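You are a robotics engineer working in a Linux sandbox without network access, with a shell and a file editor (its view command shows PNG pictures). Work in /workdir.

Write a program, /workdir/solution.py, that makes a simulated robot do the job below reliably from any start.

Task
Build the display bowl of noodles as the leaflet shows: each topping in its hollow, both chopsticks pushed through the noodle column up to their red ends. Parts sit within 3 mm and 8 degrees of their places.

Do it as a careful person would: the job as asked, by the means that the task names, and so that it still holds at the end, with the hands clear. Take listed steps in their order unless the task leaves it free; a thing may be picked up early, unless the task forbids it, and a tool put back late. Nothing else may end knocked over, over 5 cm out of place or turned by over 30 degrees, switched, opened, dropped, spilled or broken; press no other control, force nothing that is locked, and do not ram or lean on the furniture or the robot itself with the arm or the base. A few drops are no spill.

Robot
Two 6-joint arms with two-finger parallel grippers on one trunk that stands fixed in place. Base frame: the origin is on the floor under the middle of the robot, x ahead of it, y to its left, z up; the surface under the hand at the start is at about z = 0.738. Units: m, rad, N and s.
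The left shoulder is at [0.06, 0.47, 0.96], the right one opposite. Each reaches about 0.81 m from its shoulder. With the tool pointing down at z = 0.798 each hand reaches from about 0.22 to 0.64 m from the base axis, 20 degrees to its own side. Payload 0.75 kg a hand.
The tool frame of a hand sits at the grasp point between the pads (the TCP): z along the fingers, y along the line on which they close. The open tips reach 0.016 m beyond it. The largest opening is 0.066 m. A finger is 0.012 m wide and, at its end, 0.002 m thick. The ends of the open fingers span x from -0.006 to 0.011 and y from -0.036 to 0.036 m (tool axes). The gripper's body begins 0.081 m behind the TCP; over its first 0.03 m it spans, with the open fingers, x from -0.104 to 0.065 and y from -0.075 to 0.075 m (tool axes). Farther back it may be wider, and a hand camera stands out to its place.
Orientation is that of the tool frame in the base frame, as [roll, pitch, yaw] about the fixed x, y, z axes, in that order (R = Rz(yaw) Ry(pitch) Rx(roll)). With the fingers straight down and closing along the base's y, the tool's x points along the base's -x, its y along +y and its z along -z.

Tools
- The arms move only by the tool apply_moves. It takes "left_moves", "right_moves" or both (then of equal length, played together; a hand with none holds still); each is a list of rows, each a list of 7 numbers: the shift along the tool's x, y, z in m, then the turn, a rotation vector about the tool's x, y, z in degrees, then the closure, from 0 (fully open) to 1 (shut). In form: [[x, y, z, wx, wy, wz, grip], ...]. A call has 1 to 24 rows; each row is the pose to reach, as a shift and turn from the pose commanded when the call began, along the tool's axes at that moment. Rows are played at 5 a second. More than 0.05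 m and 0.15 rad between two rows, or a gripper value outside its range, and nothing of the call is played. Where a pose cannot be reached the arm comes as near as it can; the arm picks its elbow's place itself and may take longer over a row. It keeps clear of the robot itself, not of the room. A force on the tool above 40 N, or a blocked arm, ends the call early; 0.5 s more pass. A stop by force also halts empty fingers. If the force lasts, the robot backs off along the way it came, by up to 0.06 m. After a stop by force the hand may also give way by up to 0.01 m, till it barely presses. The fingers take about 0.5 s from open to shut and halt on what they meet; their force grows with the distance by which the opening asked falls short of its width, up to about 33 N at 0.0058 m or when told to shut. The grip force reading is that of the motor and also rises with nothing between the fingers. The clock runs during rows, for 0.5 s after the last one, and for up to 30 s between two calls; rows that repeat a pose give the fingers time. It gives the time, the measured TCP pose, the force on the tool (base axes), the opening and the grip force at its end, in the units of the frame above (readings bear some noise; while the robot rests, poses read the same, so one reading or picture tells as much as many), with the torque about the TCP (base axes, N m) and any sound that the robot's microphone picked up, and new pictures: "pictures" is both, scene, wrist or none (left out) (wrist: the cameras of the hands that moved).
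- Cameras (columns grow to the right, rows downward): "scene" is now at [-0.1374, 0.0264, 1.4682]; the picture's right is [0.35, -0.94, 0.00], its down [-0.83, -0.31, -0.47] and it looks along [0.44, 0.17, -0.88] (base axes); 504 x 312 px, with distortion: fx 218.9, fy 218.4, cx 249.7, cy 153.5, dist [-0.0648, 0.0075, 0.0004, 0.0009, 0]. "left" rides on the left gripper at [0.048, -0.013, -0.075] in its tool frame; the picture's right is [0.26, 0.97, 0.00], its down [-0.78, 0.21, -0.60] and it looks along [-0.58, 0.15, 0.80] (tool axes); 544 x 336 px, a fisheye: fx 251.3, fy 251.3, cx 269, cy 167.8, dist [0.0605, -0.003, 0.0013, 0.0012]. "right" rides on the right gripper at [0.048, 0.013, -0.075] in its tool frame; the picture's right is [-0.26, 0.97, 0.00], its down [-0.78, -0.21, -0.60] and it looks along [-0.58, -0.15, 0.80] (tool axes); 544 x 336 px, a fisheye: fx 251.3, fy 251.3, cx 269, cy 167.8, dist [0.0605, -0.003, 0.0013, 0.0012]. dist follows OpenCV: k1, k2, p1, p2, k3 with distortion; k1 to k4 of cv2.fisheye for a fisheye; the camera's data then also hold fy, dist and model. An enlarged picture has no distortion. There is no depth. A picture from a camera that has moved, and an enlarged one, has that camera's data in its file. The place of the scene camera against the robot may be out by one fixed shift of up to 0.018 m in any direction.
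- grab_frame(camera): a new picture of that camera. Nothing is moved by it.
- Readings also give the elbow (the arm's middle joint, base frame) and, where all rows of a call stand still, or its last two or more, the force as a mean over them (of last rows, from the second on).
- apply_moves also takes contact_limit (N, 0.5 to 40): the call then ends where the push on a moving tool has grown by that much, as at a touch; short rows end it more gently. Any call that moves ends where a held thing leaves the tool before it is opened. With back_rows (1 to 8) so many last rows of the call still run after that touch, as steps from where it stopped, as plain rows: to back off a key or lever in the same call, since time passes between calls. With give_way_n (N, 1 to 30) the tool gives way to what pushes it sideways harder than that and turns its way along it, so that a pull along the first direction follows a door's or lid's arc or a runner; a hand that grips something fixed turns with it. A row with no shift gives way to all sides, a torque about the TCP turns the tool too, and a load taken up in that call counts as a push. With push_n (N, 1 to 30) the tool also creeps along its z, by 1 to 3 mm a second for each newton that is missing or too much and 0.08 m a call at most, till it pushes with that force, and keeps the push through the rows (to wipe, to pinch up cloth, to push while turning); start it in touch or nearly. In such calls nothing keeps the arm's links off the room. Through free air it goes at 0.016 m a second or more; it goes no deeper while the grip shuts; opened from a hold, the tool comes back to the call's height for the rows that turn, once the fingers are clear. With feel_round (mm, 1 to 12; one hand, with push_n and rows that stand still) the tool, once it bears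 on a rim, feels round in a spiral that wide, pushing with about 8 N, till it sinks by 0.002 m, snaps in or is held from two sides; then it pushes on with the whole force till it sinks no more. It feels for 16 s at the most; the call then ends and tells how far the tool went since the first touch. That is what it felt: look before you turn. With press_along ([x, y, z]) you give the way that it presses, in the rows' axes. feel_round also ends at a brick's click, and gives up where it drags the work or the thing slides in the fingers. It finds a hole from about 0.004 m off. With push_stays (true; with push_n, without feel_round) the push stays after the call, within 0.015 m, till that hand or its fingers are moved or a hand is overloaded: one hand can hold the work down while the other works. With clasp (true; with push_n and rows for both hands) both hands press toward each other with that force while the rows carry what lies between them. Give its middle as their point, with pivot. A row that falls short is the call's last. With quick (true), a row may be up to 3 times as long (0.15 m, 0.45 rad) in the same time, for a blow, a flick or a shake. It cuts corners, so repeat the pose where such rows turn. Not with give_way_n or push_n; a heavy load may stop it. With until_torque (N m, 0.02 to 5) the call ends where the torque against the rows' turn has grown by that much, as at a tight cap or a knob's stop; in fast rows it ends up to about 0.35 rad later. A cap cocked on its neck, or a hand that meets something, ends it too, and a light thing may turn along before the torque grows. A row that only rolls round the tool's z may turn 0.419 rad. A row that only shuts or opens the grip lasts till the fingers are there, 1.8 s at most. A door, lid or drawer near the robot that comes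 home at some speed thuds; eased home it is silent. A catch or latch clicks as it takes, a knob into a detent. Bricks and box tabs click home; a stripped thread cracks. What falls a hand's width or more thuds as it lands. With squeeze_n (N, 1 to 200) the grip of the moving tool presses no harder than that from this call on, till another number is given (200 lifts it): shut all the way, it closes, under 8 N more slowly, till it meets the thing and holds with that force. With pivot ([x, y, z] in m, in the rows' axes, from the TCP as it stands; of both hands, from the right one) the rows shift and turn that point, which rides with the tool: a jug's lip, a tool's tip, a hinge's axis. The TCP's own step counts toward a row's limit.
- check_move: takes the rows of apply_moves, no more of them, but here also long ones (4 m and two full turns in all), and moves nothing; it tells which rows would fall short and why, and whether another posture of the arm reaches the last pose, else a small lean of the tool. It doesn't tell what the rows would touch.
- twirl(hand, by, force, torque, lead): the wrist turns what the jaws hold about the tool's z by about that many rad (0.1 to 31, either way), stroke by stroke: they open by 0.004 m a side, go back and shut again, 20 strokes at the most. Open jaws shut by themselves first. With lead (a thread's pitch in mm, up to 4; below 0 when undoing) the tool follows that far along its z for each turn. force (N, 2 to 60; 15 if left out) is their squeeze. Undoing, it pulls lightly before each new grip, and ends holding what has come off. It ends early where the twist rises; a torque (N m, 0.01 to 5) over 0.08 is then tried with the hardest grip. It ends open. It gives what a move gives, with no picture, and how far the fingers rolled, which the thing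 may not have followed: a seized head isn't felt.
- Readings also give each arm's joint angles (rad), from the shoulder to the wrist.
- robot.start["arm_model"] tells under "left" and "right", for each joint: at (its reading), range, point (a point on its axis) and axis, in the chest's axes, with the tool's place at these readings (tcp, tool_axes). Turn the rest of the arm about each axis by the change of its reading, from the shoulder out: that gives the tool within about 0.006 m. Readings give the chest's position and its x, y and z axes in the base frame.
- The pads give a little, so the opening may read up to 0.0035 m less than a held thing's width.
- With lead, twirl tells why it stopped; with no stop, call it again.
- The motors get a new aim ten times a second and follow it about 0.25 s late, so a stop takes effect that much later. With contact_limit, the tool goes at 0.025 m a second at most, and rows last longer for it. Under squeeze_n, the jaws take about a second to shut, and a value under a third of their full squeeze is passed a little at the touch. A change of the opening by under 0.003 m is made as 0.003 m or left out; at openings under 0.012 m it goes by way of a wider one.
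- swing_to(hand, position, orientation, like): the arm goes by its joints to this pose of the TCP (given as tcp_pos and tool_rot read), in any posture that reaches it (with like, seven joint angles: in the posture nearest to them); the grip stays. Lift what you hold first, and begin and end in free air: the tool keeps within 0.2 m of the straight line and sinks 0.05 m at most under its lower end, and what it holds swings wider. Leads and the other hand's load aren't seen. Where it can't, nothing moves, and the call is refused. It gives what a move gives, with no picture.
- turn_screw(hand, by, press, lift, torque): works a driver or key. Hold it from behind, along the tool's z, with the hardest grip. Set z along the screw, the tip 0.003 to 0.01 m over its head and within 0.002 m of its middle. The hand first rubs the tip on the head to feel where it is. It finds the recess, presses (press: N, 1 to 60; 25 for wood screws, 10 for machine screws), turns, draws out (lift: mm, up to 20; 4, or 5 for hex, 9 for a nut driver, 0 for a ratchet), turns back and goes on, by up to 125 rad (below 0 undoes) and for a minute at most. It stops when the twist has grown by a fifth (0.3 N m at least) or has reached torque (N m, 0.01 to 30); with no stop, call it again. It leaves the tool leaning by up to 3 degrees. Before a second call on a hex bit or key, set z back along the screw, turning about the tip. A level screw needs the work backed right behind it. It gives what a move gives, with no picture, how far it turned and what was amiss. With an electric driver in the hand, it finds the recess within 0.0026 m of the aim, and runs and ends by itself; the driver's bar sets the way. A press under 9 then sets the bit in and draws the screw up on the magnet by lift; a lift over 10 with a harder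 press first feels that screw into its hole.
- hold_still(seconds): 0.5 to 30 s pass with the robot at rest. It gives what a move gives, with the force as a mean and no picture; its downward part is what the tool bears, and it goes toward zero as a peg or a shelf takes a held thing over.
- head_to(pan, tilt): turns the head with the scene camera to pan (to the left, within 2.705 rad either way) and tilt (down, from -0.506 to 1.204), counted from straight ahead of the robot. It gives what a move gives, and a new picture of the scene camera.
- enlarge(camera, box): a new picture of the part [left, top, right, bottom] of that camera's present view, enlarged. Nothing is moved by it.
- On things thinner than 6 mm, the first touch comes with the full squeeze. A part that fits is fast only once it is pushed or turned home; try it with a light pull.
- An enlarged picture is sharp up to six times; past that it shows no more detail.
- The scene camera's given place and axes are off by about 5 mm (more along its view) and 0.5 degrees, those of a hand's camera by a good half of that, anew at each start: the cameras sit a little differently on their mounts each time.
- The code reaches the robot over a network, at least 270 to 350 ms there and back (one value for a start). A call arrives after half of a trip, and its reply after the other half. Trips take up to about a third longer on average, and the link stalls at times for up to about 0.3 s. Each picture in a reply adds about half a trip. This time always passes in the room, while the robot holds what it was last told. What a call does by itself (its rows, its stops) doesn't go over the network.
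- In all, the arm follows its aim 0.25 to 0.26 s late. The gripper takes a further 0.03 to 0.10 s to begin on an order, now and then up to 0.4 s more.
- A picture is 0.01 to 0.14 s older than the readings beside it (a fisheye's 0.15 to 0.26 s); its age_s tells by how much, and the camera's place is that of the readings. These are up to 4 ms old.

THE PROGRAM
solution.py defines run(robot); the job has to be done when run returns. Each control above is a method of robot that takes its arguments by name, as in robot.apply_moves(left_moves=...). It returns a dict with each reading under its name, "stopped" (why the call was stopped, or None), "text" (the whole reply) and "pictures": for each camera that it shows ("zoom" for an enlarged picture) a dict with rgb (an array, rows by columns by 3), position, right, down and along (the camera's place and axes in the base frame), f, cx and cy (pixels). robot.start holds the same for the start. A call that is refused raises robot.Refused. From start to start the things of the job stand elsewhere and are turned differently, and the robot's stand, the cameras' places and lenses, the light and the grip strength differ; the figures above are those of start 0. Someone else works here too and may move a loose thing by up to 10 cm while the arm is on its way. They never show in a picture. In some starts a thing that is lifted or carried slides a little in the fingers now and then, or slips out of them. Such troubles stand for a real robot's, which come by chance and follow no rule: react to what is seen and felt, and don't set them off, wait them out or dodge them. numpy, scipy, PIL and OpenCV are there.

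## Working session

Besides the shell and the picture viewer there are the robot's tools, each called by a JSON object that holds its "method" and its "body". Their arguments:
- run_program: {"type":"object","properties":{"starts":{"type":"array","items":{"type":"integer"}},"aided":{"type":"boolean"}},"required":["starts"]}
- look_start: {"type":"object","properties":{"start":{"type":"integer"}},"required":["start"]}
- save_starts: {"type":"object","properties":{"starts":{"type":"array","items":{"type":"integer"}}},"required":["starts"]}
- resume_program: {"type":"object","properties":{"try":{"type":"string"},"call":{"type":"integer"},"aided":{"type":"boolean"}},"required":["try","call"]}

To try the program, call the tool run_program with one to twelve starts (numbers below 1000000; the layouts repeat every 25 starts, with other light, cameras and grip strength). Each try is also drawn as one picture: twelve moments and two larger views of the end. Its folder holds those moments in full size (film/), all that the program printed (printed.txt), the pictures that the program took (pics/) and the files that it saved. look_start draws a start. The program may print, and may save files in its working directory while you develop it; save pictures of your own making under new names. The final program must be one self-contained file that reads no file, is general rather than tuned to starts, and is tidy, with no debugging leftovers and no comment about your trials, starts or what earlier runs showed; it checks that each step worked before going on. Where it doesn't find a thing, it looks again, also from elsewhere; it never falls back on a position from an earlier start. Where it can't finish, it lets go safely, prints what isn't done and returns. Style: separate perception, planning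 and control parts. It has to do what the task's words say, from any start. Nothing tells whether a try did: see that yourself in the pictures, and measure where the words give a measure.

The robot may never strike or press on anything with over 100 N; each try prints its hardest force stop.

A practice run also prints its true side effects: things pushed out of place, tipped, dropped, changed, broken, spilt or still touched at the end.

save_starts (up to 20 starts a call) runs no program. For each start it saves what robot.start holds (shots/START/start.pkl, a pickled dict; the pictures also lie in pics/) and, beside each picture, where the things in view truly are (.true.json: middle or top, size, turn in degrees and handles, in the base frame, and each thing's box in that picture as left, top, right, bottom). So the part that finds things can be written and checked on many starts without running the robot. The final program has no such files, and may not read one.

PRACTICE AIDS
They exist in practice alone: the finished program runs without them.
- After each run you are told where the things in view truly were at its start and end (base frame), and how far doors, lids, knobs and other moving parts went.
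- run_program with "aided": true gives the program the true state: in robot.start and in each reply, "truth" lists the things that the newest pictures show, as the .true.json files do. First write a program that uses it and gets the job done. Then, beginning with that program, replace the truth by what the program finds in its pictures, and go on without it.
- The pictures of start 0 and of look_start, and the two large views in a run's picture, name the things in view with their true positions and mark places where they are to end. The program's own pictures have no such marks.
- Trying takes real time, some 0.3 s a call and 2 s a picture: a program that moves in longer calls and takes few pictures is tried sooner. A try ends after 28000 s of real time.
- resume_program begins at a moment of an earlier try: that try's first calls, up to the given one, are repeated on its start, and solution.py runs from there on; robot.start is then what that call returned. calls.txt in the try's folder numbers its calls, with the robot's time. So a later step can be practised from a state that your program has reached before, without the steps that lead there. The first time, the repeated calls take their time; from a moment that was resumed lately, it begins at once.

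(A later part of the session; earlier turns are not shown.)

```bash
cd /workdir && cat runs/023_start5/trace.txt; cat src/00_head.py src/10_geometry.py src/15_shape.py src/20_kit.py
```

```text
[16]   missing ['bamboo shoot'] 916
[19]   fingers True [ 40.56 -13.96 -71.41]
[20]   bowl (603, '(1.2 -7.2 -4.3 0.9 1.7 0.4)')
[22]   bowl (608, '(-3.6 4.8 -0.3 -0.5 0.2 -0.2)')
[24]   bowl (648, '(-0.4 -0.2 -0.9 -0.1 -0.0 0.1)')
[26]   bowl (597, '(0.3 -0.2 0.9 0.1 -0.0 0.0)')
[29]   head bowl [478.71 -35.21] -97.5
[32]   fingers True [ 44.2   12.12 -74.93]
[33]   bowl (593, '(9.9 -3.1 -4.6 -0.9 -2.4 -1.8)')
[36]   bowl (604, '(-1.8 -6.5 0.6 0.7 0.1 -0.2)')
[38]   bowl (610, '(-0.2 -0.7 -0.5 -0.2 -0.0 -0.1)')
[40]   bowl (599, '(0.5 -0.5 -0.5 -0.1 -0.0 0.1)')
[44]   head bowl [478.71 -35.21] -97.5
[44] INSPECT [ 0.61 -0.13  0.74]
[46]   missing ['bamboo shoot'] 734
[46] INSPECT [0.59 0.06 0.74]
[50]   missing ['bamboo shoot'] 627
[50] INSPECT [ 0.5  -0.17  0.74]
[54]   missing ['bamboo shoot'] 601
[54] INSPECT [0.53 0.24 0.74]
[58]   missing ['bamboo shoot'] 583
[58] INSPECT [ 0.22 -0.19  0.74]
[63]   missing [] 516
Traceback (most recent call last):
  File "solution.py", line 1879, in pick_costs
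    roomy, tight = (self.costs(side, thing, poses, each, UP * thing.kind.hover) for each in (wide, narrow))
    ^^^^^^^^^^^^
  File "solution.py", line 1879, in <genexpr>
    roomy, tight = (self.costs(side, thing, poses, each, UP * thing.kind.hover) for each in (wide, narrow))
                    ~~~~~~~~~~^^^^^^^^^^^^^^^^^^^^^^^^^^^^^^^^^^^^^^^^^^^^^^^^^
  File "solution.py", line 1860, in costs
    tools = np.asarray(poses)[:, None] @ np.array([hold.tool for hold in holds_of(thing.kind)])
            ~~~~~~~~~~~~~~~~~~~~~~~~~~~^~~~~~~~~~~~~~~~~~~~~~~~~~~~~~~~~~~~~~~~~~~~~~~~~~~~~~~~
ValueError: matmul: Input operand 1 has a mismatch in its core dimension 0, with gufunc signature (n?,k),(k,m?)->(n?,m?) (size 0 is different from 4)
real {'swing_to': (2, 5), 'head_to': (1, 2), 'hold_still': (1, 1), 'grab_framescene': (4, 4), 'enlargescene': (11, 11), 'apply_moves': (32, 118), 'enlargeleft': (7, 10), 'enlargeright': (8, 13)} cpu 28
"""Builds the display bowl of noodles with a two-armed robot.

The file has these parts: geometry, the kit and the robot as models, perception,
planning, control, and the job itself. All lengths are in metres and all poses are
4 x 4 matrices in the table frame: the base frame as the head camera sees it, levelled.
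"""
import itertools
from contextlib import suppress
from dataclasses import dataclass, field, replace
from functools import cached_property, lru_cache

import cv2
import numpy as np
from scipy.optimize import least_squares
from scipy.spatial import ConvexHull
from scipy.spatial.transform import Rotation

MM = 0.001
DEG = np.pi / 180
UP = np.array([0.0, 0.0, 1.0])


class Trouble(Exception):
    """A step did not work out; the text says what was seen or felt."""


class Halt(Trouble):
    """The robot ended a move early."""
# ======================================================================================
# Geometry
# ======================================================================================

def pose_of(position=(0, 0, 0), rotation=None):
    pose = np.eye(4)
    pose[:3, 3] = position
    if rotation is not None:
        pose[:3, :3] = rotation
    return pose


def turn(vector):
    """The rotation matrix of a rotation vector."""
    return cv2.Rodrigues(np.asarray(vector, float))[0]


def turn_vector(rotation):
    return Rotation.from_matrix(rotation[..., :3, :3]).as_rotvec()


def about(axis, angle):
    """Rotation matrices about the x (0), y (1) or z (2) axis, for any array of angles."""
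    angle = np.asarray(angle, float)
    i, j = (axis + 1) % 3, (axis + 2) % 3
    rotation = np.zeros(angle.shape + (3, 3))
    rotation[..., axis, axis] = 1
    rotation[..., i, i] = rotation[..., j, j] = np.cos(angle)
    rotation[..., j, i] = np.sin(angle)
    rotation[..., i, j] = -np.sin(angle)
    return rotation


def flat_pose(x, y, z, yaw):
    return pose_of((x, y, z), about(2, yaw))


def yaw_of(pose):
    return np.arctan2(pose[1, 0], pose[0, 0])


def tilt_of(pose):
    return np.arccos(np.clip(pose[2, 2], -1, 1))


def wrap(angle, period=2 * np.pi):
    return (angle + period / 2) % period - period / 2


def inverse(pose):
    out = np.zeros_like(pose)
    out[..., :3, :3] = np.swapaxes(pose[..., :3, :3], -1, -2)
    out[..., :3, 3] = -np.einsum('...ij,...j->...i', out[..., :3, :3], pose[..., :3, 3])
    out[..., 3, 3] = 1
    return out


def moved(pose, points):
    return np.asarray(points) @ pose[:3, :3].T + pose[:3, 3]


def shifted(pose, shift):
    out = pose.copy()
    out[..., :3, 3] += shift
    return out


def step_pose(step):
    """The pose of a step given as shift and rotation vector."""
    return pose_of(step[:3], turn(step[3:]))


def step_between(start, end):
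    """The step from one pose to another, along the first one's axes."""
    change = inverse(start) @ end
    return np.r_[change[:3, 3], turn_vector(change)]


def apart(first, second, radius):
    """How far two poses lie apart, for points within a radius of their origin."""
    step = step_between(first, second)
    return length(step[:3]) + radius * length(step[3:])


def blend(start, end, share):
    return start @ step_pose(step_between(start, end) * share)


def length(vectors):
    return np.linalg.norm(vectors, axis=-1)


def unit(vectors):
    return vectors / np.maximum(length(vectors), 1e-12)[..., None]


def heading(angle):
    return np.stack([np.cos(angle), np.sin(angle), np.zeros_like(angle)], -1)


class Hull:
    """A convex solid with its face planes and its edges."""

    def __init__(self, corners):
        hull = ConvexHull(corners)
        self.corners = np.asarray(corners, float)[hull.vertices]
        planes = hull.equations
        same = np.abs(planes[:, None] - planes[None]).max(-1) < 1e-6
        face = same.argmax(1)
        self.planes = planes[np.unique(face)]
        self.edges = []
        for index, (triangle, others) in enumerate(zip(hull.simplices, hull.neighbors)):
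            for corner, other in enumerate(others):
                if other > index and face[other] != face[index]:
                    a, b = hull.points[np.delete(triangle, corner)]
                    self.edges.append((a, b, planes[index, :3], planes[other, :3]))
        self.middle = self.corners.mean(0)
        self.radius = length(self.corners - self.middle).max()

    def distance(self, points):
        """Signed distance to the faces; a little short of the truth off the corners."""
        return (points @ self.planes[:, :3].T + self.planes[:, 3]).max(-1)

    def hides(self, eye, points, margin=0.0):
        """Whether the solid, grown by the margin, lies between the eye and the points."""
        start = self.planes[:, :3] @ eye + self.planes[:, 3] - margin
        slope = (points - eye) @ self.planes[:, :3].T
        with np.errstate(divide='ignore', invalid='ignore'):
            cross = -start / slope
        enter = np.where(slope < 0, cross, 0).max(-1)
        leave = np.where(slope >= 0, cross, 1).min(-1)
        return np.maximum(enter, 0) < np.minimum(leave, 1)


def box_corners(low, high):
    return np.array(list(itertools.product(*zip(low, high))), float)


def box(low, high):
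    """A box between two corners given in millimetres."""
    return Hull(box_corners(low, high) * MM)


def ring(radius, sides=16, phase=0.0):
    return radius * heading(np.arange(sides) * 2 * np.pi / sides + phase)[:, :2]


def rectangle(along, across):
    return np.array([[1, 1], [-1, 1], [-1, -1], [1, -1]]) * [along / 2, across / 2]


def outward(outline):
    """The outward normals of the sides of an anticlockwise outline."""
    side = np.roll(outline, -1, 0) - outline
    return unit(np.c_[side[:, 1], -side[:, 0]])


def grown(outline, by):
    """An outline with each side moved outward."""
    after = outward(outline)
    before = np.roll(after, 1, 0)
    return outline + by * (before + after) / (1 + (before * after).sum(1))[:, None]


def inside_by(outline, points):
    """How far points lie inside an anticlockwise convex outline."""
    normals = outward(outline)
    return ((outline * normals).sum(1) - np.asarray(points)[..., :2] @ normals.T).min(-1)


def outline_around(points):
    """The anticlockwise convex outline of points as seen from above."""
    return points[ConvexHull(points[:, :2]).vertices, :2]


def at_height(outline, z):
    return np.c_[outline, np.full(len(outline), z)]


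def loft(outline, levels):
    """A solid from an outline and (height, inset) pairs, all in millimetres."""
    return Hull(np.vstack([at_height(grown(outline, -inset), z) for z, inset in levels]) * MM)




def skin(hulls, gap):
    """Points that cover the faces of solids."""
    points = []
    for hull in hulls:
        low, high = hull.corners.min(0), hull.corners.max(0)
        grid = np.array(list(itertools.product(*map(np.linspace, low, high, ((high - low) / gap).astype(int) + 2))))
        depth = hull.distance(grid)
        points += [hull.corners, grid[(depth < 1e-6) & (depth > -0.7 * gap)]]
        points += [np.linspace(a, b, int(length(b - a) / gap) + 2)[1:-1] for a, b, _, _ in hull.edges]
    return np.vstack(points)
class Shape:
    """What a thing looks like: convex solids, and lines that are drawn on it.

    Each mark is a chain of points in millimetres with the normal of the face it lies on.
    Edges inside the outline show only on solids with flat-shaded faces.
    """

    def __init__(self, solids, marks=(), flat=False):
        self.solids = solids
        edges = [(*edge, flat and edge[2] @ edge[3] < 0.8) for solid in solids for edge in solid.edges]
        for chain, normal in marks:
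            edges += [(a * MM, b * MM, normal, normal, True) for a, b in zip(chain, chain[1:])]
        self.ends = np.array([edge[:2] for edge in edges])
        self.normals = np.array([edge[2:4] for edge in edges], float)
        self.sharp = np.array([edge[4] for edge in edges])
        self.corners = np.vstack([solid.corners for solid in solids] or [self.ends[:, 0]])
        self.middle = (self.corners.min(0) + self.corners.max(0)) / 2
        self.radius = length(self.corners - self.middle).max()

    @cached_property
    def filling(self):
        """Some points that are spread through the solids."""
        low, high = self.corners.min(0), self.corners.max(0)
        points = np.random.default_rng(0).uniform(low, high, (3000, 3))
        return points[np.min([solid.distance(points) for solid in self.solids], 0) < -1 * MM][:60]

    @cached_property
    def skin(self):
        return skin(self.solids, 12 * MM)

    def lines(self, eye):
        """The ends of the lines that face an eye."""
        facing = np.einsum('efk,ek->ef', self.normals, eye - self.ends[:, 0]) > 0
        return self.ends[np.where(self.sharp, facing.any(1), facing[:, 0] != facing[:, 1])]


def loop(outline, z):
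    """A closed mark on a level face."""
    return at_height(np.vstack([outline, outline[:1]]), z), UP


# ======================================================================================
# The kit as a model (sizes in millimetres; each part's origin is the middle of its foot)
# ======================================================================================

def sixteen_sides(radius):
    return ring(radius, 16, np.pi / 16)


def egg_outline(half_length, half_width):
    angle = np.arange(20) * np.pi / 10
    return np.c_[half_length * np.cos(angle), half_width * np.sin(angle) * (1 - 0.2 * np.cos(angle))]


def cut_square(side, cut):
    quarter = np.array([[side / 2, side / 2 - cut], [side / 2 - cut, side / 2]])
    return np.vstack([quarter @ about(2, k * np.pi / 2)[:2, :2].T for k in range(4)])


def bevelled(outline, height, bevel, inset):
    return loft(outline, [(0, 0), (height - bevel, 0), (height, inset)])


def spiral(radius, pitch, width, z, until):
    angle = np.arange(-50, until, 12) * DEG
    middle = radius - pitch * angle / (2 * np.pi)
    return [(at_height((middle + side)[:, None] * heading(angle)[:, :2], z), UP) for side in (width / 2, -width / 2)]


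def square_rod(sections):
    """A rod along x from (x, side) pairs."""
    return Hull(np.vstack([np.c_[np.full(4, x), rectangle(side, side)] for x, side in sections]) * MM)


@dataclass(eq=False)
class Kind:
    """A kind of part.

    turns: in how many equal turns about z it fills its place. looks: in how many it
    looks the same. grips: the directions across which it can be held. grip_at: where
    along x and z the fingertips take it. rest: its origin's height over the table.
    """
    name: str
    count: int
    outline: np.ndarray
    shape: Shape
    turns: int
    looks: int
    grips: tuple
    grip_at: tuple = (0.0, 8.5 * MM)
    rest: float = 0.0

    @property
    def height(self):
        return self.shape.corners[:, 2].max()

    @property
    def radius(self):
        return length(self.outline).max() * MM

    @property
    def stands_free(self):
        """Whether it is a part that can be put down anywhere on the table."""
        return bool(self.grips) and not self.rest

    @property
    def hover(self):
        """How far above their grip the fingertips are clear of the part."""
        return max(40 * MM, self.height - self.grip_at[1] + 20 * MM)


def topping(name, count, outline, top, marks, turns, looks, grips, **more):
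    return Kind(name, count, outline, Shape([bevelled(outline, *top)], marks), turns, looks, grips, **more)


def column_shape():
    """A block with a plain cap and two holes through it."""
    levels = [at_height(rectangle(36, across), z) for z, across in ((0, 23.2), (123.2, 23.2), (131, 12.1))]
    marks = [(np.c_[np.full(5, 18 * end), loop(rectangle(6.3, 6.3) + [0, z], 0)[0][:, :2]], np.array([end, 0.0, 0.0]))
             for end in (1, -1) for z in HOLE_HEIGHTS]
    marks += [(levels[1][:2] * [1, side, 1], np.array([0.0, side, 0.0])) for side in (1, -1)]
    return Shape([Hull(np.vstack(levels) * MM)], marks, flat=True)


ALL_FLATS = tuple(np.arange(8) * np.pi / 8)
SQUARE_FLATS = (0.0, np.pi / 2)
ACROSS = (np.pi / 2,)
HOLE_HEIGHTS = (101.2, 116.1)
PALE_RINGS = ((-3.2, 10.8), (3.7, 3.7), (-10.9, -3.6), (10.7, -2.5), (-3.8, -10.6))

FISH = topping('fish cake', 2, sixteen_sides(15), (15.6, 1.1, 1.1), spiral(8.89, 4.49, 2.25, 15.6, 480),
               16, 1, ALL_FLATS)
BAMBOO = topping('bamboo shoot', 2, rectangle(40, 15), (16.6, 2.0, 1.5), [loop(rectangle(37.7, 7.7), 16.6)], 2, 2, SQUARE_FLATS)
EGG = topping('egg half', 2, egg_outline(25, 18), (17.6, 1.0, 0.9),
              [loop(egg_outline(23.9, 16.75), 17.6)] + [loop(ring(r, 32) - [4.47, 0], 17.6) for r in (11.73, 7.65)],
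              1, 1, SQUARE_FLATS, grip_at=(-3.9 * MM, 9.0 * MM))
PORK = topping('pork slice', 3, sixteen_sides(25), (15.6, 1.1, 1.1),
               [loop(ring(22.37, 48), 15.6)] + spiral(19.29, 9.7, 3.0, 15.6, 560), 16, 1, ALL_FLATS)
ONION = topping('spring onion', 1, cut_square(32, 3.6), (14.6, 2.4, 1.6),
                [loop(ring(r, 12) + at, 14.7) for at in PALE_RINGS for r in (3.55, 1.9)], 4, 1, SQUARE_FLATS)
BUTTER = topping('butter cube', 1, rectangle(16, 16), (15.6, 1.6, 1.5), [], 4, 4, SQUARE_FLATS,
                 grip_at=(0.0, 9.5 * MM))
CORN = Kind('sweetcorn', 1, sixteen_sides(21), Shape(
    [loft(sixteen_sides(21), [(0, 0), (14.55, 0)])],
    [loop(sixteen_sides(21), 14.55), loop(rectangle(17.66, 17.66), 14.55)]), 4, 4, ALL_FLATS)
MUSHROOM = Kind('mushroom', 1, sixteen_sides(18), Shape(
    [loft(sixteen_sides(18), [(0, 0), (13.5, 0), (17.1, 2.1), (20, 6)])],
    [loop(ring(1, 12) * np.tile([11.36, 2.77], 6)[:, None], 20)]), 16, 2, ALL_FLATS)
SEAWEED = Kind('seaweed sheet', 2, rectangle(42, 4), Shape(
    [bevelled(rectangle(42, 4), 68, 1.5, 0.85)], flat=True), 2, 2, ACROSS, (0.0, 34 * MM), 4 * MM)
COLUMN = Kind('noodle column', 1, rectangle(36, 24), column_shape(), 2, 2, SQUARE_FLATS, (0.0, 66 * MM))
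CHOPSTICK = Kind('chopstick', 2, rectangle(200, 8) + [25, 0], Shape(
    [square_rod([(0, 8), (125, 8)]), square_rod([(0, 5.4), (-50, 5.4), (-75, 3)])], flat=True),
    1, 1, ACROSS, (42 * MM, -1.5 * MM), 22 * MM)


def leaflet_shape():
    """A board that leans back, with a bowl printed in each of its panels."""
    lean = about(1, 32 * DEG)
    bowls = [(103, 47, 50, 38), (-100, 43, 35, 35), (52, 126, 36, 28), (-50, 128, 38, 30), (-145, 129, 39, 31)]
    bowls += [(y, 219, 40, 31) for y in (156, 54, -49, -153)]
    chains = [ring(1, 24) * [wide, high] + [y, z] for y, z, wide, high in bowls] + [rectangle(425, 303) + [0, 151]]
    marks = [(np.roll(loop(chain, 0)[0], 1, 1) @ lean.T, -lean[:, 0]) for chain in chains]
    board = box_corners((1, -212, 0), (5, 212, 303)) @ lean.T
    return Shape([Hull(np.vstack([board, board * [1, 1, 0]]) * MM)], marks)


def fixture(name, along, across, shape, looks):
    return Kind(name, 1, rectangle(along, across), shape, looks, looks, ())


RACK = fixture('seaweed rack', 150, 40, Shape([box((-75, -20, 0), (75, 20, 16.5))], flat=True), 2)
REST = fixture('chopstick rest', 145, 90, Shape(
    [box((-72, -45, 0), (73, 45, 4)), box((-47, -45, 4), (-37, 45, 18)), box((63, -45, 4), (73, 45, 18))], flat=True), 1)
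LEAFLET = fixture('leaflet', 10, 425, leaflet_shape(), 1)

TOPPINGS = (FISH, BAMBOO, EGG, PORK, CORN, ONION, MUSHROOM, BUTTER)
KINDS = TOPPINGS + (SEAWEED, COLUMN, CHOPSTICK)

HOLDERS = {RACK: (SEAWEED, [flat_pose(x * MM, 0, SEAWEED.rest, 0) for x in (-40, 40)]),
           REST: (CHOPSTICK, [flat_pose(-62 * MM, y * MM, CHOPSTICK.rest, 0) for y in (-25, 25)])}

BOWL_RADIUS = 135 * MM
NOODLE_RADIUS = 119 * MM
RIM_HEIGHT = 13.7 * MM
SURFACE_HEIGHT = 71.3 * MM


@dataclass(eq=False)
class Seat:
    """A place for a part in the bowl, or in the part that is its host.

    The mouth is the part's pose as it enters, and the way is where it comes from.
    The bowl's origin is the middle of the noodles' surface.
    """
    kind: Kind
    mouth: np.ndarray
    depth: float
    play: float
    host: object = None
    way: np.ndarray = field(default_factory=UP.copy)

    def at(self, depth):
        return self.mouth @ pose_of(-depth * self.way)

    def depth_of(self, pose):
        return -(inverse(self.mouth) @ pose)[:3, 3] @ self.way

    @property
    def home(self):
        return self.at(self.depth)

    def turn_of(self, pose):
        """The nearest of the equal turns in which a part fills the seat, from its pose about its home."""
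        return flat_pose(0, 0, 0, yaw_of(pose) - wrap(yaw_of(pose), 2 * np.pi / self.kind.turns))

    @property
    def rocking(self):
        """How far the part can lean in its place."""
        return 0.6 * DEG if self.kind in TOPPINGS else 2.4 * self.play * MM / self.depth

    @property
    def lead(self):
        """The point of the part that enters first."""
        return self.way * (self.kind.shape.corners @ self.way).min()

    def holds(self, pose):
        """Whether a part at a pose about its home is all the way in."""
        return length(pose[:2, 3]) < (self.play + 1.2) * MM and pose[2, 3] < 1.4 * MM and tilt_of(pose) < self.rocking + 3 * DEG

    @property
    def outline(self):
        return moved(self.mouth, at_height(grown(self.kind.outline, self.play), 0) * MM)[:, :2] / MM


def leaning(kind, tilt):
    """The pose of a part that is tilted by a rotation vector and still stands on the floor."""
    return pose_of(-UP * (kind.shape.corners @ turn(tilt)[2]).min(), turn(tilt))


def hollow(kind, x, y, yaw, depth=5.0, play=0.5):
    return Seat(kind, flat_pose(x * MM, y * MM, 0, yaw * DEG), depth * MM, play)


HOLLOWS = [
    hollow(FISH, -26.15, -28.27, 6.2, play=0.6), hollow(FISH, 20.0, -30.3, 6.2, play=0.6),
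    hollow(BAMBOO, -22.1, 58.2, 90), hollow(BAMBOO, 8.0, 58.2, 90),
    hollow(EGG, 49.45, -70.97, 124.9), hollow(EGG, 80.55, -31.15, 159.1),
    hollow(PORK, -87.15, 5.96, 176.0, play=0.93), hollow(PORK, -67.0, -56.22, -140.0, play=0.93),
    hollow(PORK, -9.35, -86.94, -96.1, play=0.93),
    hollow(CORN, 85.55, 25.91, 16.85, play=0.84), hollow(ONION, 52.3, 62.3, 50),
    hollow(MUSHROOM, -65.4, 61.02, 5.3, play=0.7),
    hollow(SEAWEED, 27.6, 96.6, -16.1, depth=19.3), hollow(SEAWEED, -27.6, 96.6, 16.1, depth=19.3),
    hollow(COLUMN, -0.05, 7.9, 0, depth=19.3, play=0.65)]
CORN_HOLLOW, SOCKET = (next(each for each in HOLLOWS if each.kind is kind) for kind in (CORN, COLUMN))
SEATS = HOLLOWS + [Seat(BUTTER, pose_of(UP * CORN.height), 5 * MM, 0.8, CORN_HOLLOW)] + [
    Seat(CHOPSTICK, pose_of(np.array([93, 0, z]) * MM), 75 * MM, 0.5, SOCKET, np.array([1.0, 0, 0])) for z in HOLE_HEIGHTS]
BOWL = Shape([], [loop(each.outline, 0) for each in HOLLOWS])
RIM = Shape([], [loop(ring(radius, 48), z) for radius, z in ((135, 13.7), (120, 0))])
BOWL_PROFILE = np.array([(66, 0), (98, 20), (120, 46), (131, 71.3)])


def bowl_solids():
    """The bowl up to the noodles' surface, and its rim in pieces."""
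    foot, top = -SURFACE_HEIGHT / MM, RIM_HEIGHT / MM
    solids = [Hull(np.vstack([at_height(ring(radius, 32), foot + z) for radius, z in BOWL_PROFILE]) * MM)]
    wall = [ring(radius, 24) for radius in (121, 132, 128, 136)]
    for k in range(24):
        solids.append(Hull(np.vstack([at_height(each[[k - 1, k]], z) for each, z in zip(wall, (0, 0, top, top))]) * MM))
    return solids


BOWL_SOLIDS = bowl_solids()

STEPS = ((FISH, BAMBOO), (EGG, PORK), (CORN, ONION, MUSHROOM), (BUTTER,), (SEAWEED,), (COLUMN,), (CHOPSTICK,))
```

```bash
cd /workdir && cat src/28_scene.py src/30_view.py src/32_edges.py
```

```text
# ======================================================================================
# The scene as a model
# ======================================================================================

@dataclass(eq=False)
class Thing:
    kind: Kind
    pose: np.ndarray

    @property
    def solids(self):
        return [(solid, self.pose) for solid in self.kind.shape.solids]

    @property
    def middle(self):
        return moved(self.pose, self.kind.shape.middle)

    @property
    def corners(self):
        return moved(self.pose, self.kind.shape.corners)

    def distance(self, spots):
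        """How far spots lie from the thing, as seen from above."""
        outline, spots = outline_around(self.corners), np.asarray(spots)[..., :2]
        sides, offsets = np.roll(outline, -1, 0) - outline, spots[..., None, :] - outline
        shares = np.clip((offsets * sides).sum(-1) / ((sides ** 2).sum(-1) + 1e-12), 0, 1)
        return length(offsets - shares[..., None] * sides).min(-1) * (inside_by(outline, spots) < 0)


@dataclass
class Scene:
    """What is known of the table: its height, outline and colour, and what stands on it."""
    table: float
    bowl: np.ndarray
    top: np.ndarray = None
    tone: np.ndarray = None
    unseen: np.ndarray = None
    loose: list = field(default_factory=list)
    seated: dict = field(default_factory=dict)
    mistaken: list = field(default_factory=list)
    bowl_way: list = field(default_factory=list)

    def in_bowl(self):
        return [Thing(seat.kind, self.bowl @ pose) for seat, pose in self.seated.items()]

    def strays(self):
        """The parts that lie in the bowl but not in their places."""
        return [thing for thing in self.loose if length((thing.middle - self.bowl[:3, 3])[:2]) < BOWL_RADIUS
                and thing.middle[2] > self.bowl[2, 3] - 3 * MM]

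    def move_bowl(self, pose):
        pose = flat_pose(*pose[:2, 3], self.bowl[2, 3], yaw_of(pose))
        for thing in self.strays():
            thing.pose = pose @ inverse(self.bowl) @ thing.pose
        self.bowl = pose

    def host_of(self, seat):
        """The pose of what holds a seat, turned as the leaflet has it."""
        if seat.host is None:
            return self.bowl
        pose = self.seated.get(seat.host, seat.host.home)
        return self.bowl @ pose @ inverse(seat.host.turn_of(inverse(seat.host.home) @ pose))

    def solids(self, without=(), bowl=True):
        things = [thing for thing in self.loose if thing not in without] + self.in_bowl() * bowl
        return [(solid, self.bowl) for solid in BOWL_SOLIDS * bowl] + [each for thing in things for each in thing.solids]

    def cover(self, view, more=()):
        """A test of which points of the bowl's surface a view does not show."""
        solids = self.solids(bowl=False) + [each for thing in self.in_bowl() + list(more) for each in thing.solids]
        hidden = in_the_way(solids, self.bowl[:3, 3], BOWL_RADIUS)
        return lambda _, points: hidden(view, points) | view.blocked(points)

    def screen(self, thing, reach=10 * MM):
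        """A test of which points of a thing the other things hide from a view."""
        return in_the_way(self.solids([thing]), thing.middle, thing.kind.shape.radius + reach)

    def missing(self, kind):
        """How many things of a kind are neither in the bowl nor known to be on the table."""
        return kind.count - sum(each.kind is kind for each in itertools.chain(self.loose, self.seated))


def in_the_way(solids, middle, radius):
    """A test of which points within a radius of a middle are hidden from a view by solids."""
    middles = np.reshape([moved(pose, solid.middle) for solid, pose in solids], (-1, 3))
    spans = radius + np.array([solid.radius for solid, _ in solids])

    def hidden(view, points):
        way, offsets = unit(middle - view.eye), middles - view.eye
        mask = np.zeros(points.shape[:-1], bool)
        for index in np.flatnonzero((length(np.cross(offsets, way)) < spans) & ((middles - middle) @ way < spans)):
            solid, back = solids[index][0], inverse(solids[index][1])
            mask |= solid.hides(moved(back, view.eye), moved(back, points), 0.5 * MM)
        return mask

    return hidden
# ======================================================================================
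# Perception: pictures
# ======================================================================================

class View:
    """A picture with its lens, the camera's pose, and the solids that block its sight."""

    def __init__(self, picture, pose=None, blockers=()):
        self.rgb = picture['rgb']
        self.focal = np.array([picture['f'], picture.get('fy', picture['f'])])
        self.centre = np.array([picture['cx'], picture['cy']])
        self.lens = picture.get('model')
        self.dist = picture.get('dist')
        self.size = np.array(self.rgb.shape[1::-1])
        self.pose = told_pose(picture) if pose is None else pose
        self.blockers = list(blockers)
        self._smooth, self._edges = {}, {}

    def pixels(self, points):
        """Where points given in the camera's frame show."""
        x, y, z = np.moveaxis(points, -1, 0)
        k = self.dist
        if self.lens == 'fisheye':
            off = np.hypot(x, y) + 1e-12
            angle = np.arctan2(off, z)
            gain = angle * np.polyval([k[3], k[2], k[1], k[0], 1], angle ** 2) / off
            return np.stack([x * gain, y * gain], -1) * self.focal + self.centre
        x, y = x / np.maximum(z, 1e-4), y / np.maximum(z, 1e-4)
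        if self.lens == 'radial':
            square = np.minimum(x * x + y * y, 4.0)
            gain = np.polyval([k[4], k[1], k[0], 1], square)
            x, y = (x * gain + 2 * k[2] * x * y + k[3] * (square + 2 * x * x),
                    y * gain + 2 * k[3] * x * y + k[2] * (square + 2 * y * y))
        return np.stack([x, y], -1) * self.focal + self.centre

    def project(self, points):
        return self.pixels(moved(inverse(self.pose), points))

    def rays(self, pixels):
        """Unit rays through pixels, in the camera's frame."""
        flat = (np.asarray(pixels, float) - self.centre) / self.focal
        if self.lens == 'fisheye':
            k = self.dist
            angle = off = length(flat) + 1e-12
            for _ in range(8):
                angle = off / np.polyval([k[3], k[2], k[1], k[0], 1], angle ** 2)
            return np.concatenate([flat * (np.sin(angle) / off)[..., None], np.cos(angle)[..., None]], -1)
        ray = np.concatenate([flat, np.ones(flat.shape[:-1] + (1,))], -1)
        for _ in range(8 if self.lens == 'radial' else 0):
            ray[..., :2] += (pixels - self.pixels(ray)) / self.focal
        return unit(ray)

    def on_level(self, pixels, z):
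        """Where the rays through pixels meet a level plane."""
        ray = self.rays(pixels) @ self.pose[:3, :3].T
        return self.eye + ray * ((z - self.eye[2]) / np.minimum(ray[..., 2], -1e-3))[..., None]

    @property
    def eye(self):
        return self.pose[:3, 3]

    def pixel_size(self, point):
        return length(point - self.eye) / self.focal[0]

    def framed(self, pixels, border=2):
        return ((pixels > border) & (pixels < self.size - 1 - border)).all(-1)

    def blocked(self, points, margin=1.0 * MM):
        """Whether points are hidden by the solids that ride with the camera."""
        local = moved(inverse(self.pose), points)
        hidden = np.zeros(local.shape[:-1], bool)
        for hull in self.blockers:
            hidden |= hull.hides(np.zeros(3), local, margin)
        return hidden

    def smooth(self, sigma):
        if sigma not in self._smooth:
            image = self.rgb.astype(np.float32)
            self._smooth[sigma] = cv2.GaussianBlur(image, (0, 0), sigma) if sigma else image
        return self._smooth[sigma]

    def edge_field(self, sigma):
        """For each pixel, the doubled angle across an edge as a vector that is long where it is clear."""
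        if sigma not in self._edges:
            light = np.log(np.maximum(self.smooth(round(0.7 * sigma, 1)), 0) + 20)
            x, y = (cv2.Sobel(light, -1, *way) * sigma / 4 for way in ((1, 0), (0, 1)))
            terms = [each @ np.ones(3, np.float32) for each in (x * x - y * y, 2 * x * y, x * x + y * y)]
            terms = cv2.GaussianBlur(np.dstack(terms), (0, 0), 0.6 * sigma)
            self._edges[sigma] = terms[..., :2] / (terms[..., 2:] + 0.06 ** 2)
        return self._edges[sigma]

    def colours(self, pixels, sigma=0, rough=False):
        """The colours at a two-dimensional array of pixels."""
        pixels = pixels.astype(np.float32)
        return cv2.remap(self.smooth(sigma), pixels[..., 0], pixels[..., 1],
                         cv2.INTER_LINEAR if rough else cv2.INTER_CUBIC, borderMode=cv2.BORDER_REPLICATE)


def told_pose(picture):
    """The camera's pose as the robot tells it."""
    axes = np.c_[picture['right'], picture['down'], picture['along']]
    return pose_of(picture['position'], Rotation.from_matrix(axes).as_matrix())


def mosaic(whole, tiles):
    """Joins enlarged parts of a view into one view, in the colours of the whole."""
    views = [View(tile, whole.pose) for tile in tiles]
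    focal = np.mean([view.focal[0] for view in views])
    corners = np.vstack([(np.array([[0, 0], view.size - 1]) - view.centre) / view.focal for view in views]) * focal
    centre, size = -corners.min(0), np.ptp(corners, axis=0).astype(int)
    grid = np.stack(np.meshgrid(np.arange(size[0]), np.arange(size[1])), -1)
    total, weight = np.zeros((size[1], size[0], 3), np.float32), np.zeros((size[1], size[0]), np.float32)
    for view in views:
        sparse = np.stack(np.meshgrid(*(np.arange(12, n - 12, 8) for n in view.size)), -1)
        wanted = whole.colours(whole.pixels(view.rays(sparse)), 1.0).reshape(-1, 3)
        shown = view.colours(sparse, round(1.2 * view.focal[0] / whole.focal[0], 1)).reshape(-1, 3)
        gain = np.median((wanted + 1) / (shown + 1), 0)
        pixels = (grid - centre) / focal * view.focal + view.centre
        share = np.clip(np.minimum(pixels, view.size - 1 - pixels).min(-1), 0, 12) ** 2
        total += view.colours(pixels) * (gain * share[..., None])
        weight += share
    rgb = total / np.maximum(weight, 1e-3)[..., None]
    return View({'rgb': rgb, 'f': focal, 'cx': centre[0], 'cy': centre[1]}, whole.pose)


# ======================================================================================
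# Perception: fitting a known shape to the edges in pictures
# ======================================================================================

@dataclass
class Fit:
    """A pose, how well the picture bears it out, and its covariance."""
    pose: np.ndarray
    support: float
    spread: np.ndarray = None

    def unless(self, rival):
        """This fit, unless a rival is clearly better."""
        return rival if rival.support > self.support + 0.05 else self


def shown_points(view, shape, pose, count=220, hidden=None):
    """Points on the lines of a shape that a view shows, with the lines' directions."""
    eye = moved(inverse(pose), view.eye)
    lines = shape.lines(eye)
    sizes = length(lines[:, 1] - lines[:, 0])
    ends = np.cumsum(sizes)
    for crowd in (3, 30):
        run = (np.arange(count * crowd) + 0.5) * ends[-1] / (count * crowd)
        line = np.searchsorted(ends, run)
        along = unit(lines[line, 1] - lines[line, 0])
        points = lines[line, 1] - along * (ends[line] - run)[:, None]
        placed = moved(pose, points)
        keep = view.framed(view.project(placed), 4) & ~view.blocked(placed)
        for solid in shape.solids:
            keep &= ~solid.hides(eye, points, -0.3 * MM)
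        if hidden is not None:
            keep &= ~hidden(view, placed)
        if keep.sum() >= count:
            break
    chosen = np.flatnonzero(keep)[::max(1, keep.sum() // count)]
    return points[chosen], along[chosen]


def across_lines(view, pose, points, along):
    """The pixels of points on lines, and the directions across those lines."""
    pixels = view.project(moved(pose, points))
    way = unit(view.project(moved(pose, points + 0.1 * MM * along)) - pixels)
    return pixels, np.c_[-way[:, 1], way[:, 0]]


def edge_peaks(view, pixels, across, reach):
    """The offsets and the strengths, from 0 to 1, of the edges across each pixel."""
    stride = max(1.0, reach / 12)
    steps = np.arange(-np.ceil(reach / stride) - 2, np.ceil(reach / stride) + 3) * stride
    sideways = np.c_[across[:, 1], -across[:, 0]]
    line = pixels[:, None] + across[:, None] * steps[:, None]
    sigma = round(0.8 * stride, 1)
    colours = np.mean([view.colours(line + sideways[:, None] * s * stride, sigma) for s in (-3, -1.5, 0, 1.5, 3)], 0)
    slope = length(colours[:, 2:] - colours[:, :-2])
    before, middle, after = slope[:, :-2], slope[:, 1:-1], slope[:, 2:]
    peak = (middle > before) & (middle >= after)
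    offsets = steps[2:-2] + stride * peak * 0.5 * (after - before) / np.maximum(2 * middle - before - after, 1e-6)
    faint = 4.0 + 2.5 * np.percentile(slope, 30)
    rival = 0.35 * middle.max(1, keepdims=True)
    return offsets, peak * middle ** 2 / (middle ** 2 + faint ** 2 + rival ** 2)


def fit_edges(views, shape, pose, leeway, reach=1.5 * MM, hidden=None, pivot=np.eye(4)):
    """Moves a shape onto the edges near it.

    The leeway is how far it may move, along and about the axes of a pivot in its own frame.
    """
    def stepped(step):
        return pivot @ step_pose(step) @ inverse(pivot)

    prior, nudges = pose, [stepped(step) for step in np.eye(6) * 1e-5]
    stiffness = np.diag(1 / np.square(leeway))
    for stage in (1.0, 0.5, 0.25, 0.0):
        sights = []
        for view in views:
            points, along = shown_points(view, shape, pose, hidden=hidden)
            if len(points) < 12:
                continue
            size = view.pixel_size(moved(pose, points.mean(0)))
            width = max(stage * reach / size, 4.0)
            pixels, across = across_lines(view, pose, points, along)
            sights.append((view, points, pixels, across, width, *edge_peaks(view, pixels, across, width)))
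        if not sights:
            return Fit(pose, 0.0, np.diag(np.square(leeway)))
        for narrow in (0.6, 0.45, 0.35, 0.3, 0.25):
            normal, pull = stiffness.copy(), -stiffness @ step_between(prior @ pivot, pose @ pivot)
            for view, points, pixels, across, width, offsets, strengths in sights:
                now, *nudged = (((view.project(moved(p, points)) - pixels) * across).sum(1)
                                for p in [pose] + [pose @ nudge for nudge in nudges])
                slopes = (np.array(nudged) - now).T / 1e-5
                miss = offsets - now[:, None]
                likely = strengths * np.exp(-0.5 * (miss / (narrow * width)) ** 2)
                share = likely / (likely.sum(1, keepdims=True) + 0.25)
                trust = 0.1 / (narrow * width) ** 2
                normal += trust * (slopes.T * share.sum(1)) @ slopes
                pull += trust * slopes.T @ (share * miss).sum(1)
            pose = pose @ stepped(np.linalg.solve(normal, pull))
    support = np.mean([agreement(view, shape, pose, hidden) for view, *_ in sights])
    return Fit(pose, support, np.linalg.inv(normal))


def edge_scores(view, shape, pose, shifts, blur, hidden=None):
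    """How well, up to 1, a shape's lines run along the edges of a view at each of many shifts.

    Lines that run in a rare direction count for more.
    """
    points, along = shown_points(view, shape, pose, 110 if shape.radius < 50 * MM else 220, hidden)
    if len(points) < 12:
        return np.zeros(len(shifts))
    _, (x, y) = np.moveaxis(across_lines(view, pose, points, along), -1, 1)
    sigma = 1.4 ** max(0, round(np.log(blur / view.pixel_size(pose[:3, 3])) / np.log(1.4)))
    pixels = view.project(moved(pose, points) + shifts[:, None]).astype(np.float32)
    edges = cv2.remap(view.edge_field(sigma), pixels, None, cv2.INTER_LINEAR)
    weight = ((np.outer(x, x) + np.outer(y, y)) ** 16).sum(1) ** -0.6
    return (edges[..., 0] @ (weight * (x * x - y * y)) + edges[..., 1] @ (weight * 2 * x * y)) / weight.sum()


def agreement(view, shape, pose, hidden=None):
    return float(edge_scores(view, shape, pose, np.zeros((1, 3)), 0.25 * MM, hidden)[0])


def shift_grid(reach, step, axes):
    """Shifts within a reach along some axes."""
    run = np.arange(-round(reach / step), round(reach / step) + 1) * step
    grid = np.array(list(itertools.product(run, repeat=len(axes))))
    return grid[length(grid) <= reach * 1.01] @ np.asarray(axes)


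def search_edges(views, shape, poses, shifts, blur, leeway, hidden=None, keep=3, pivot=np.eye(4)):
    """Tries poses at many shifts, fits the most promising ones and gives the best fit."""
    scores = np.array([sum(edge_scores(view, shape, pose, shifts, blur, hidden) for view in views) for pose in poses])
    fits = []
    for index in np.argsort(-scores.max(1))[:keep]:
        start = shifted(poses[index], shifts[scores[index].argmax()])
        fits.append(fit_edges(views, shape, start, leeway, 3 * blur, hidden, pivot))
    return max(fits, key=lambda fit: fit.support)
```

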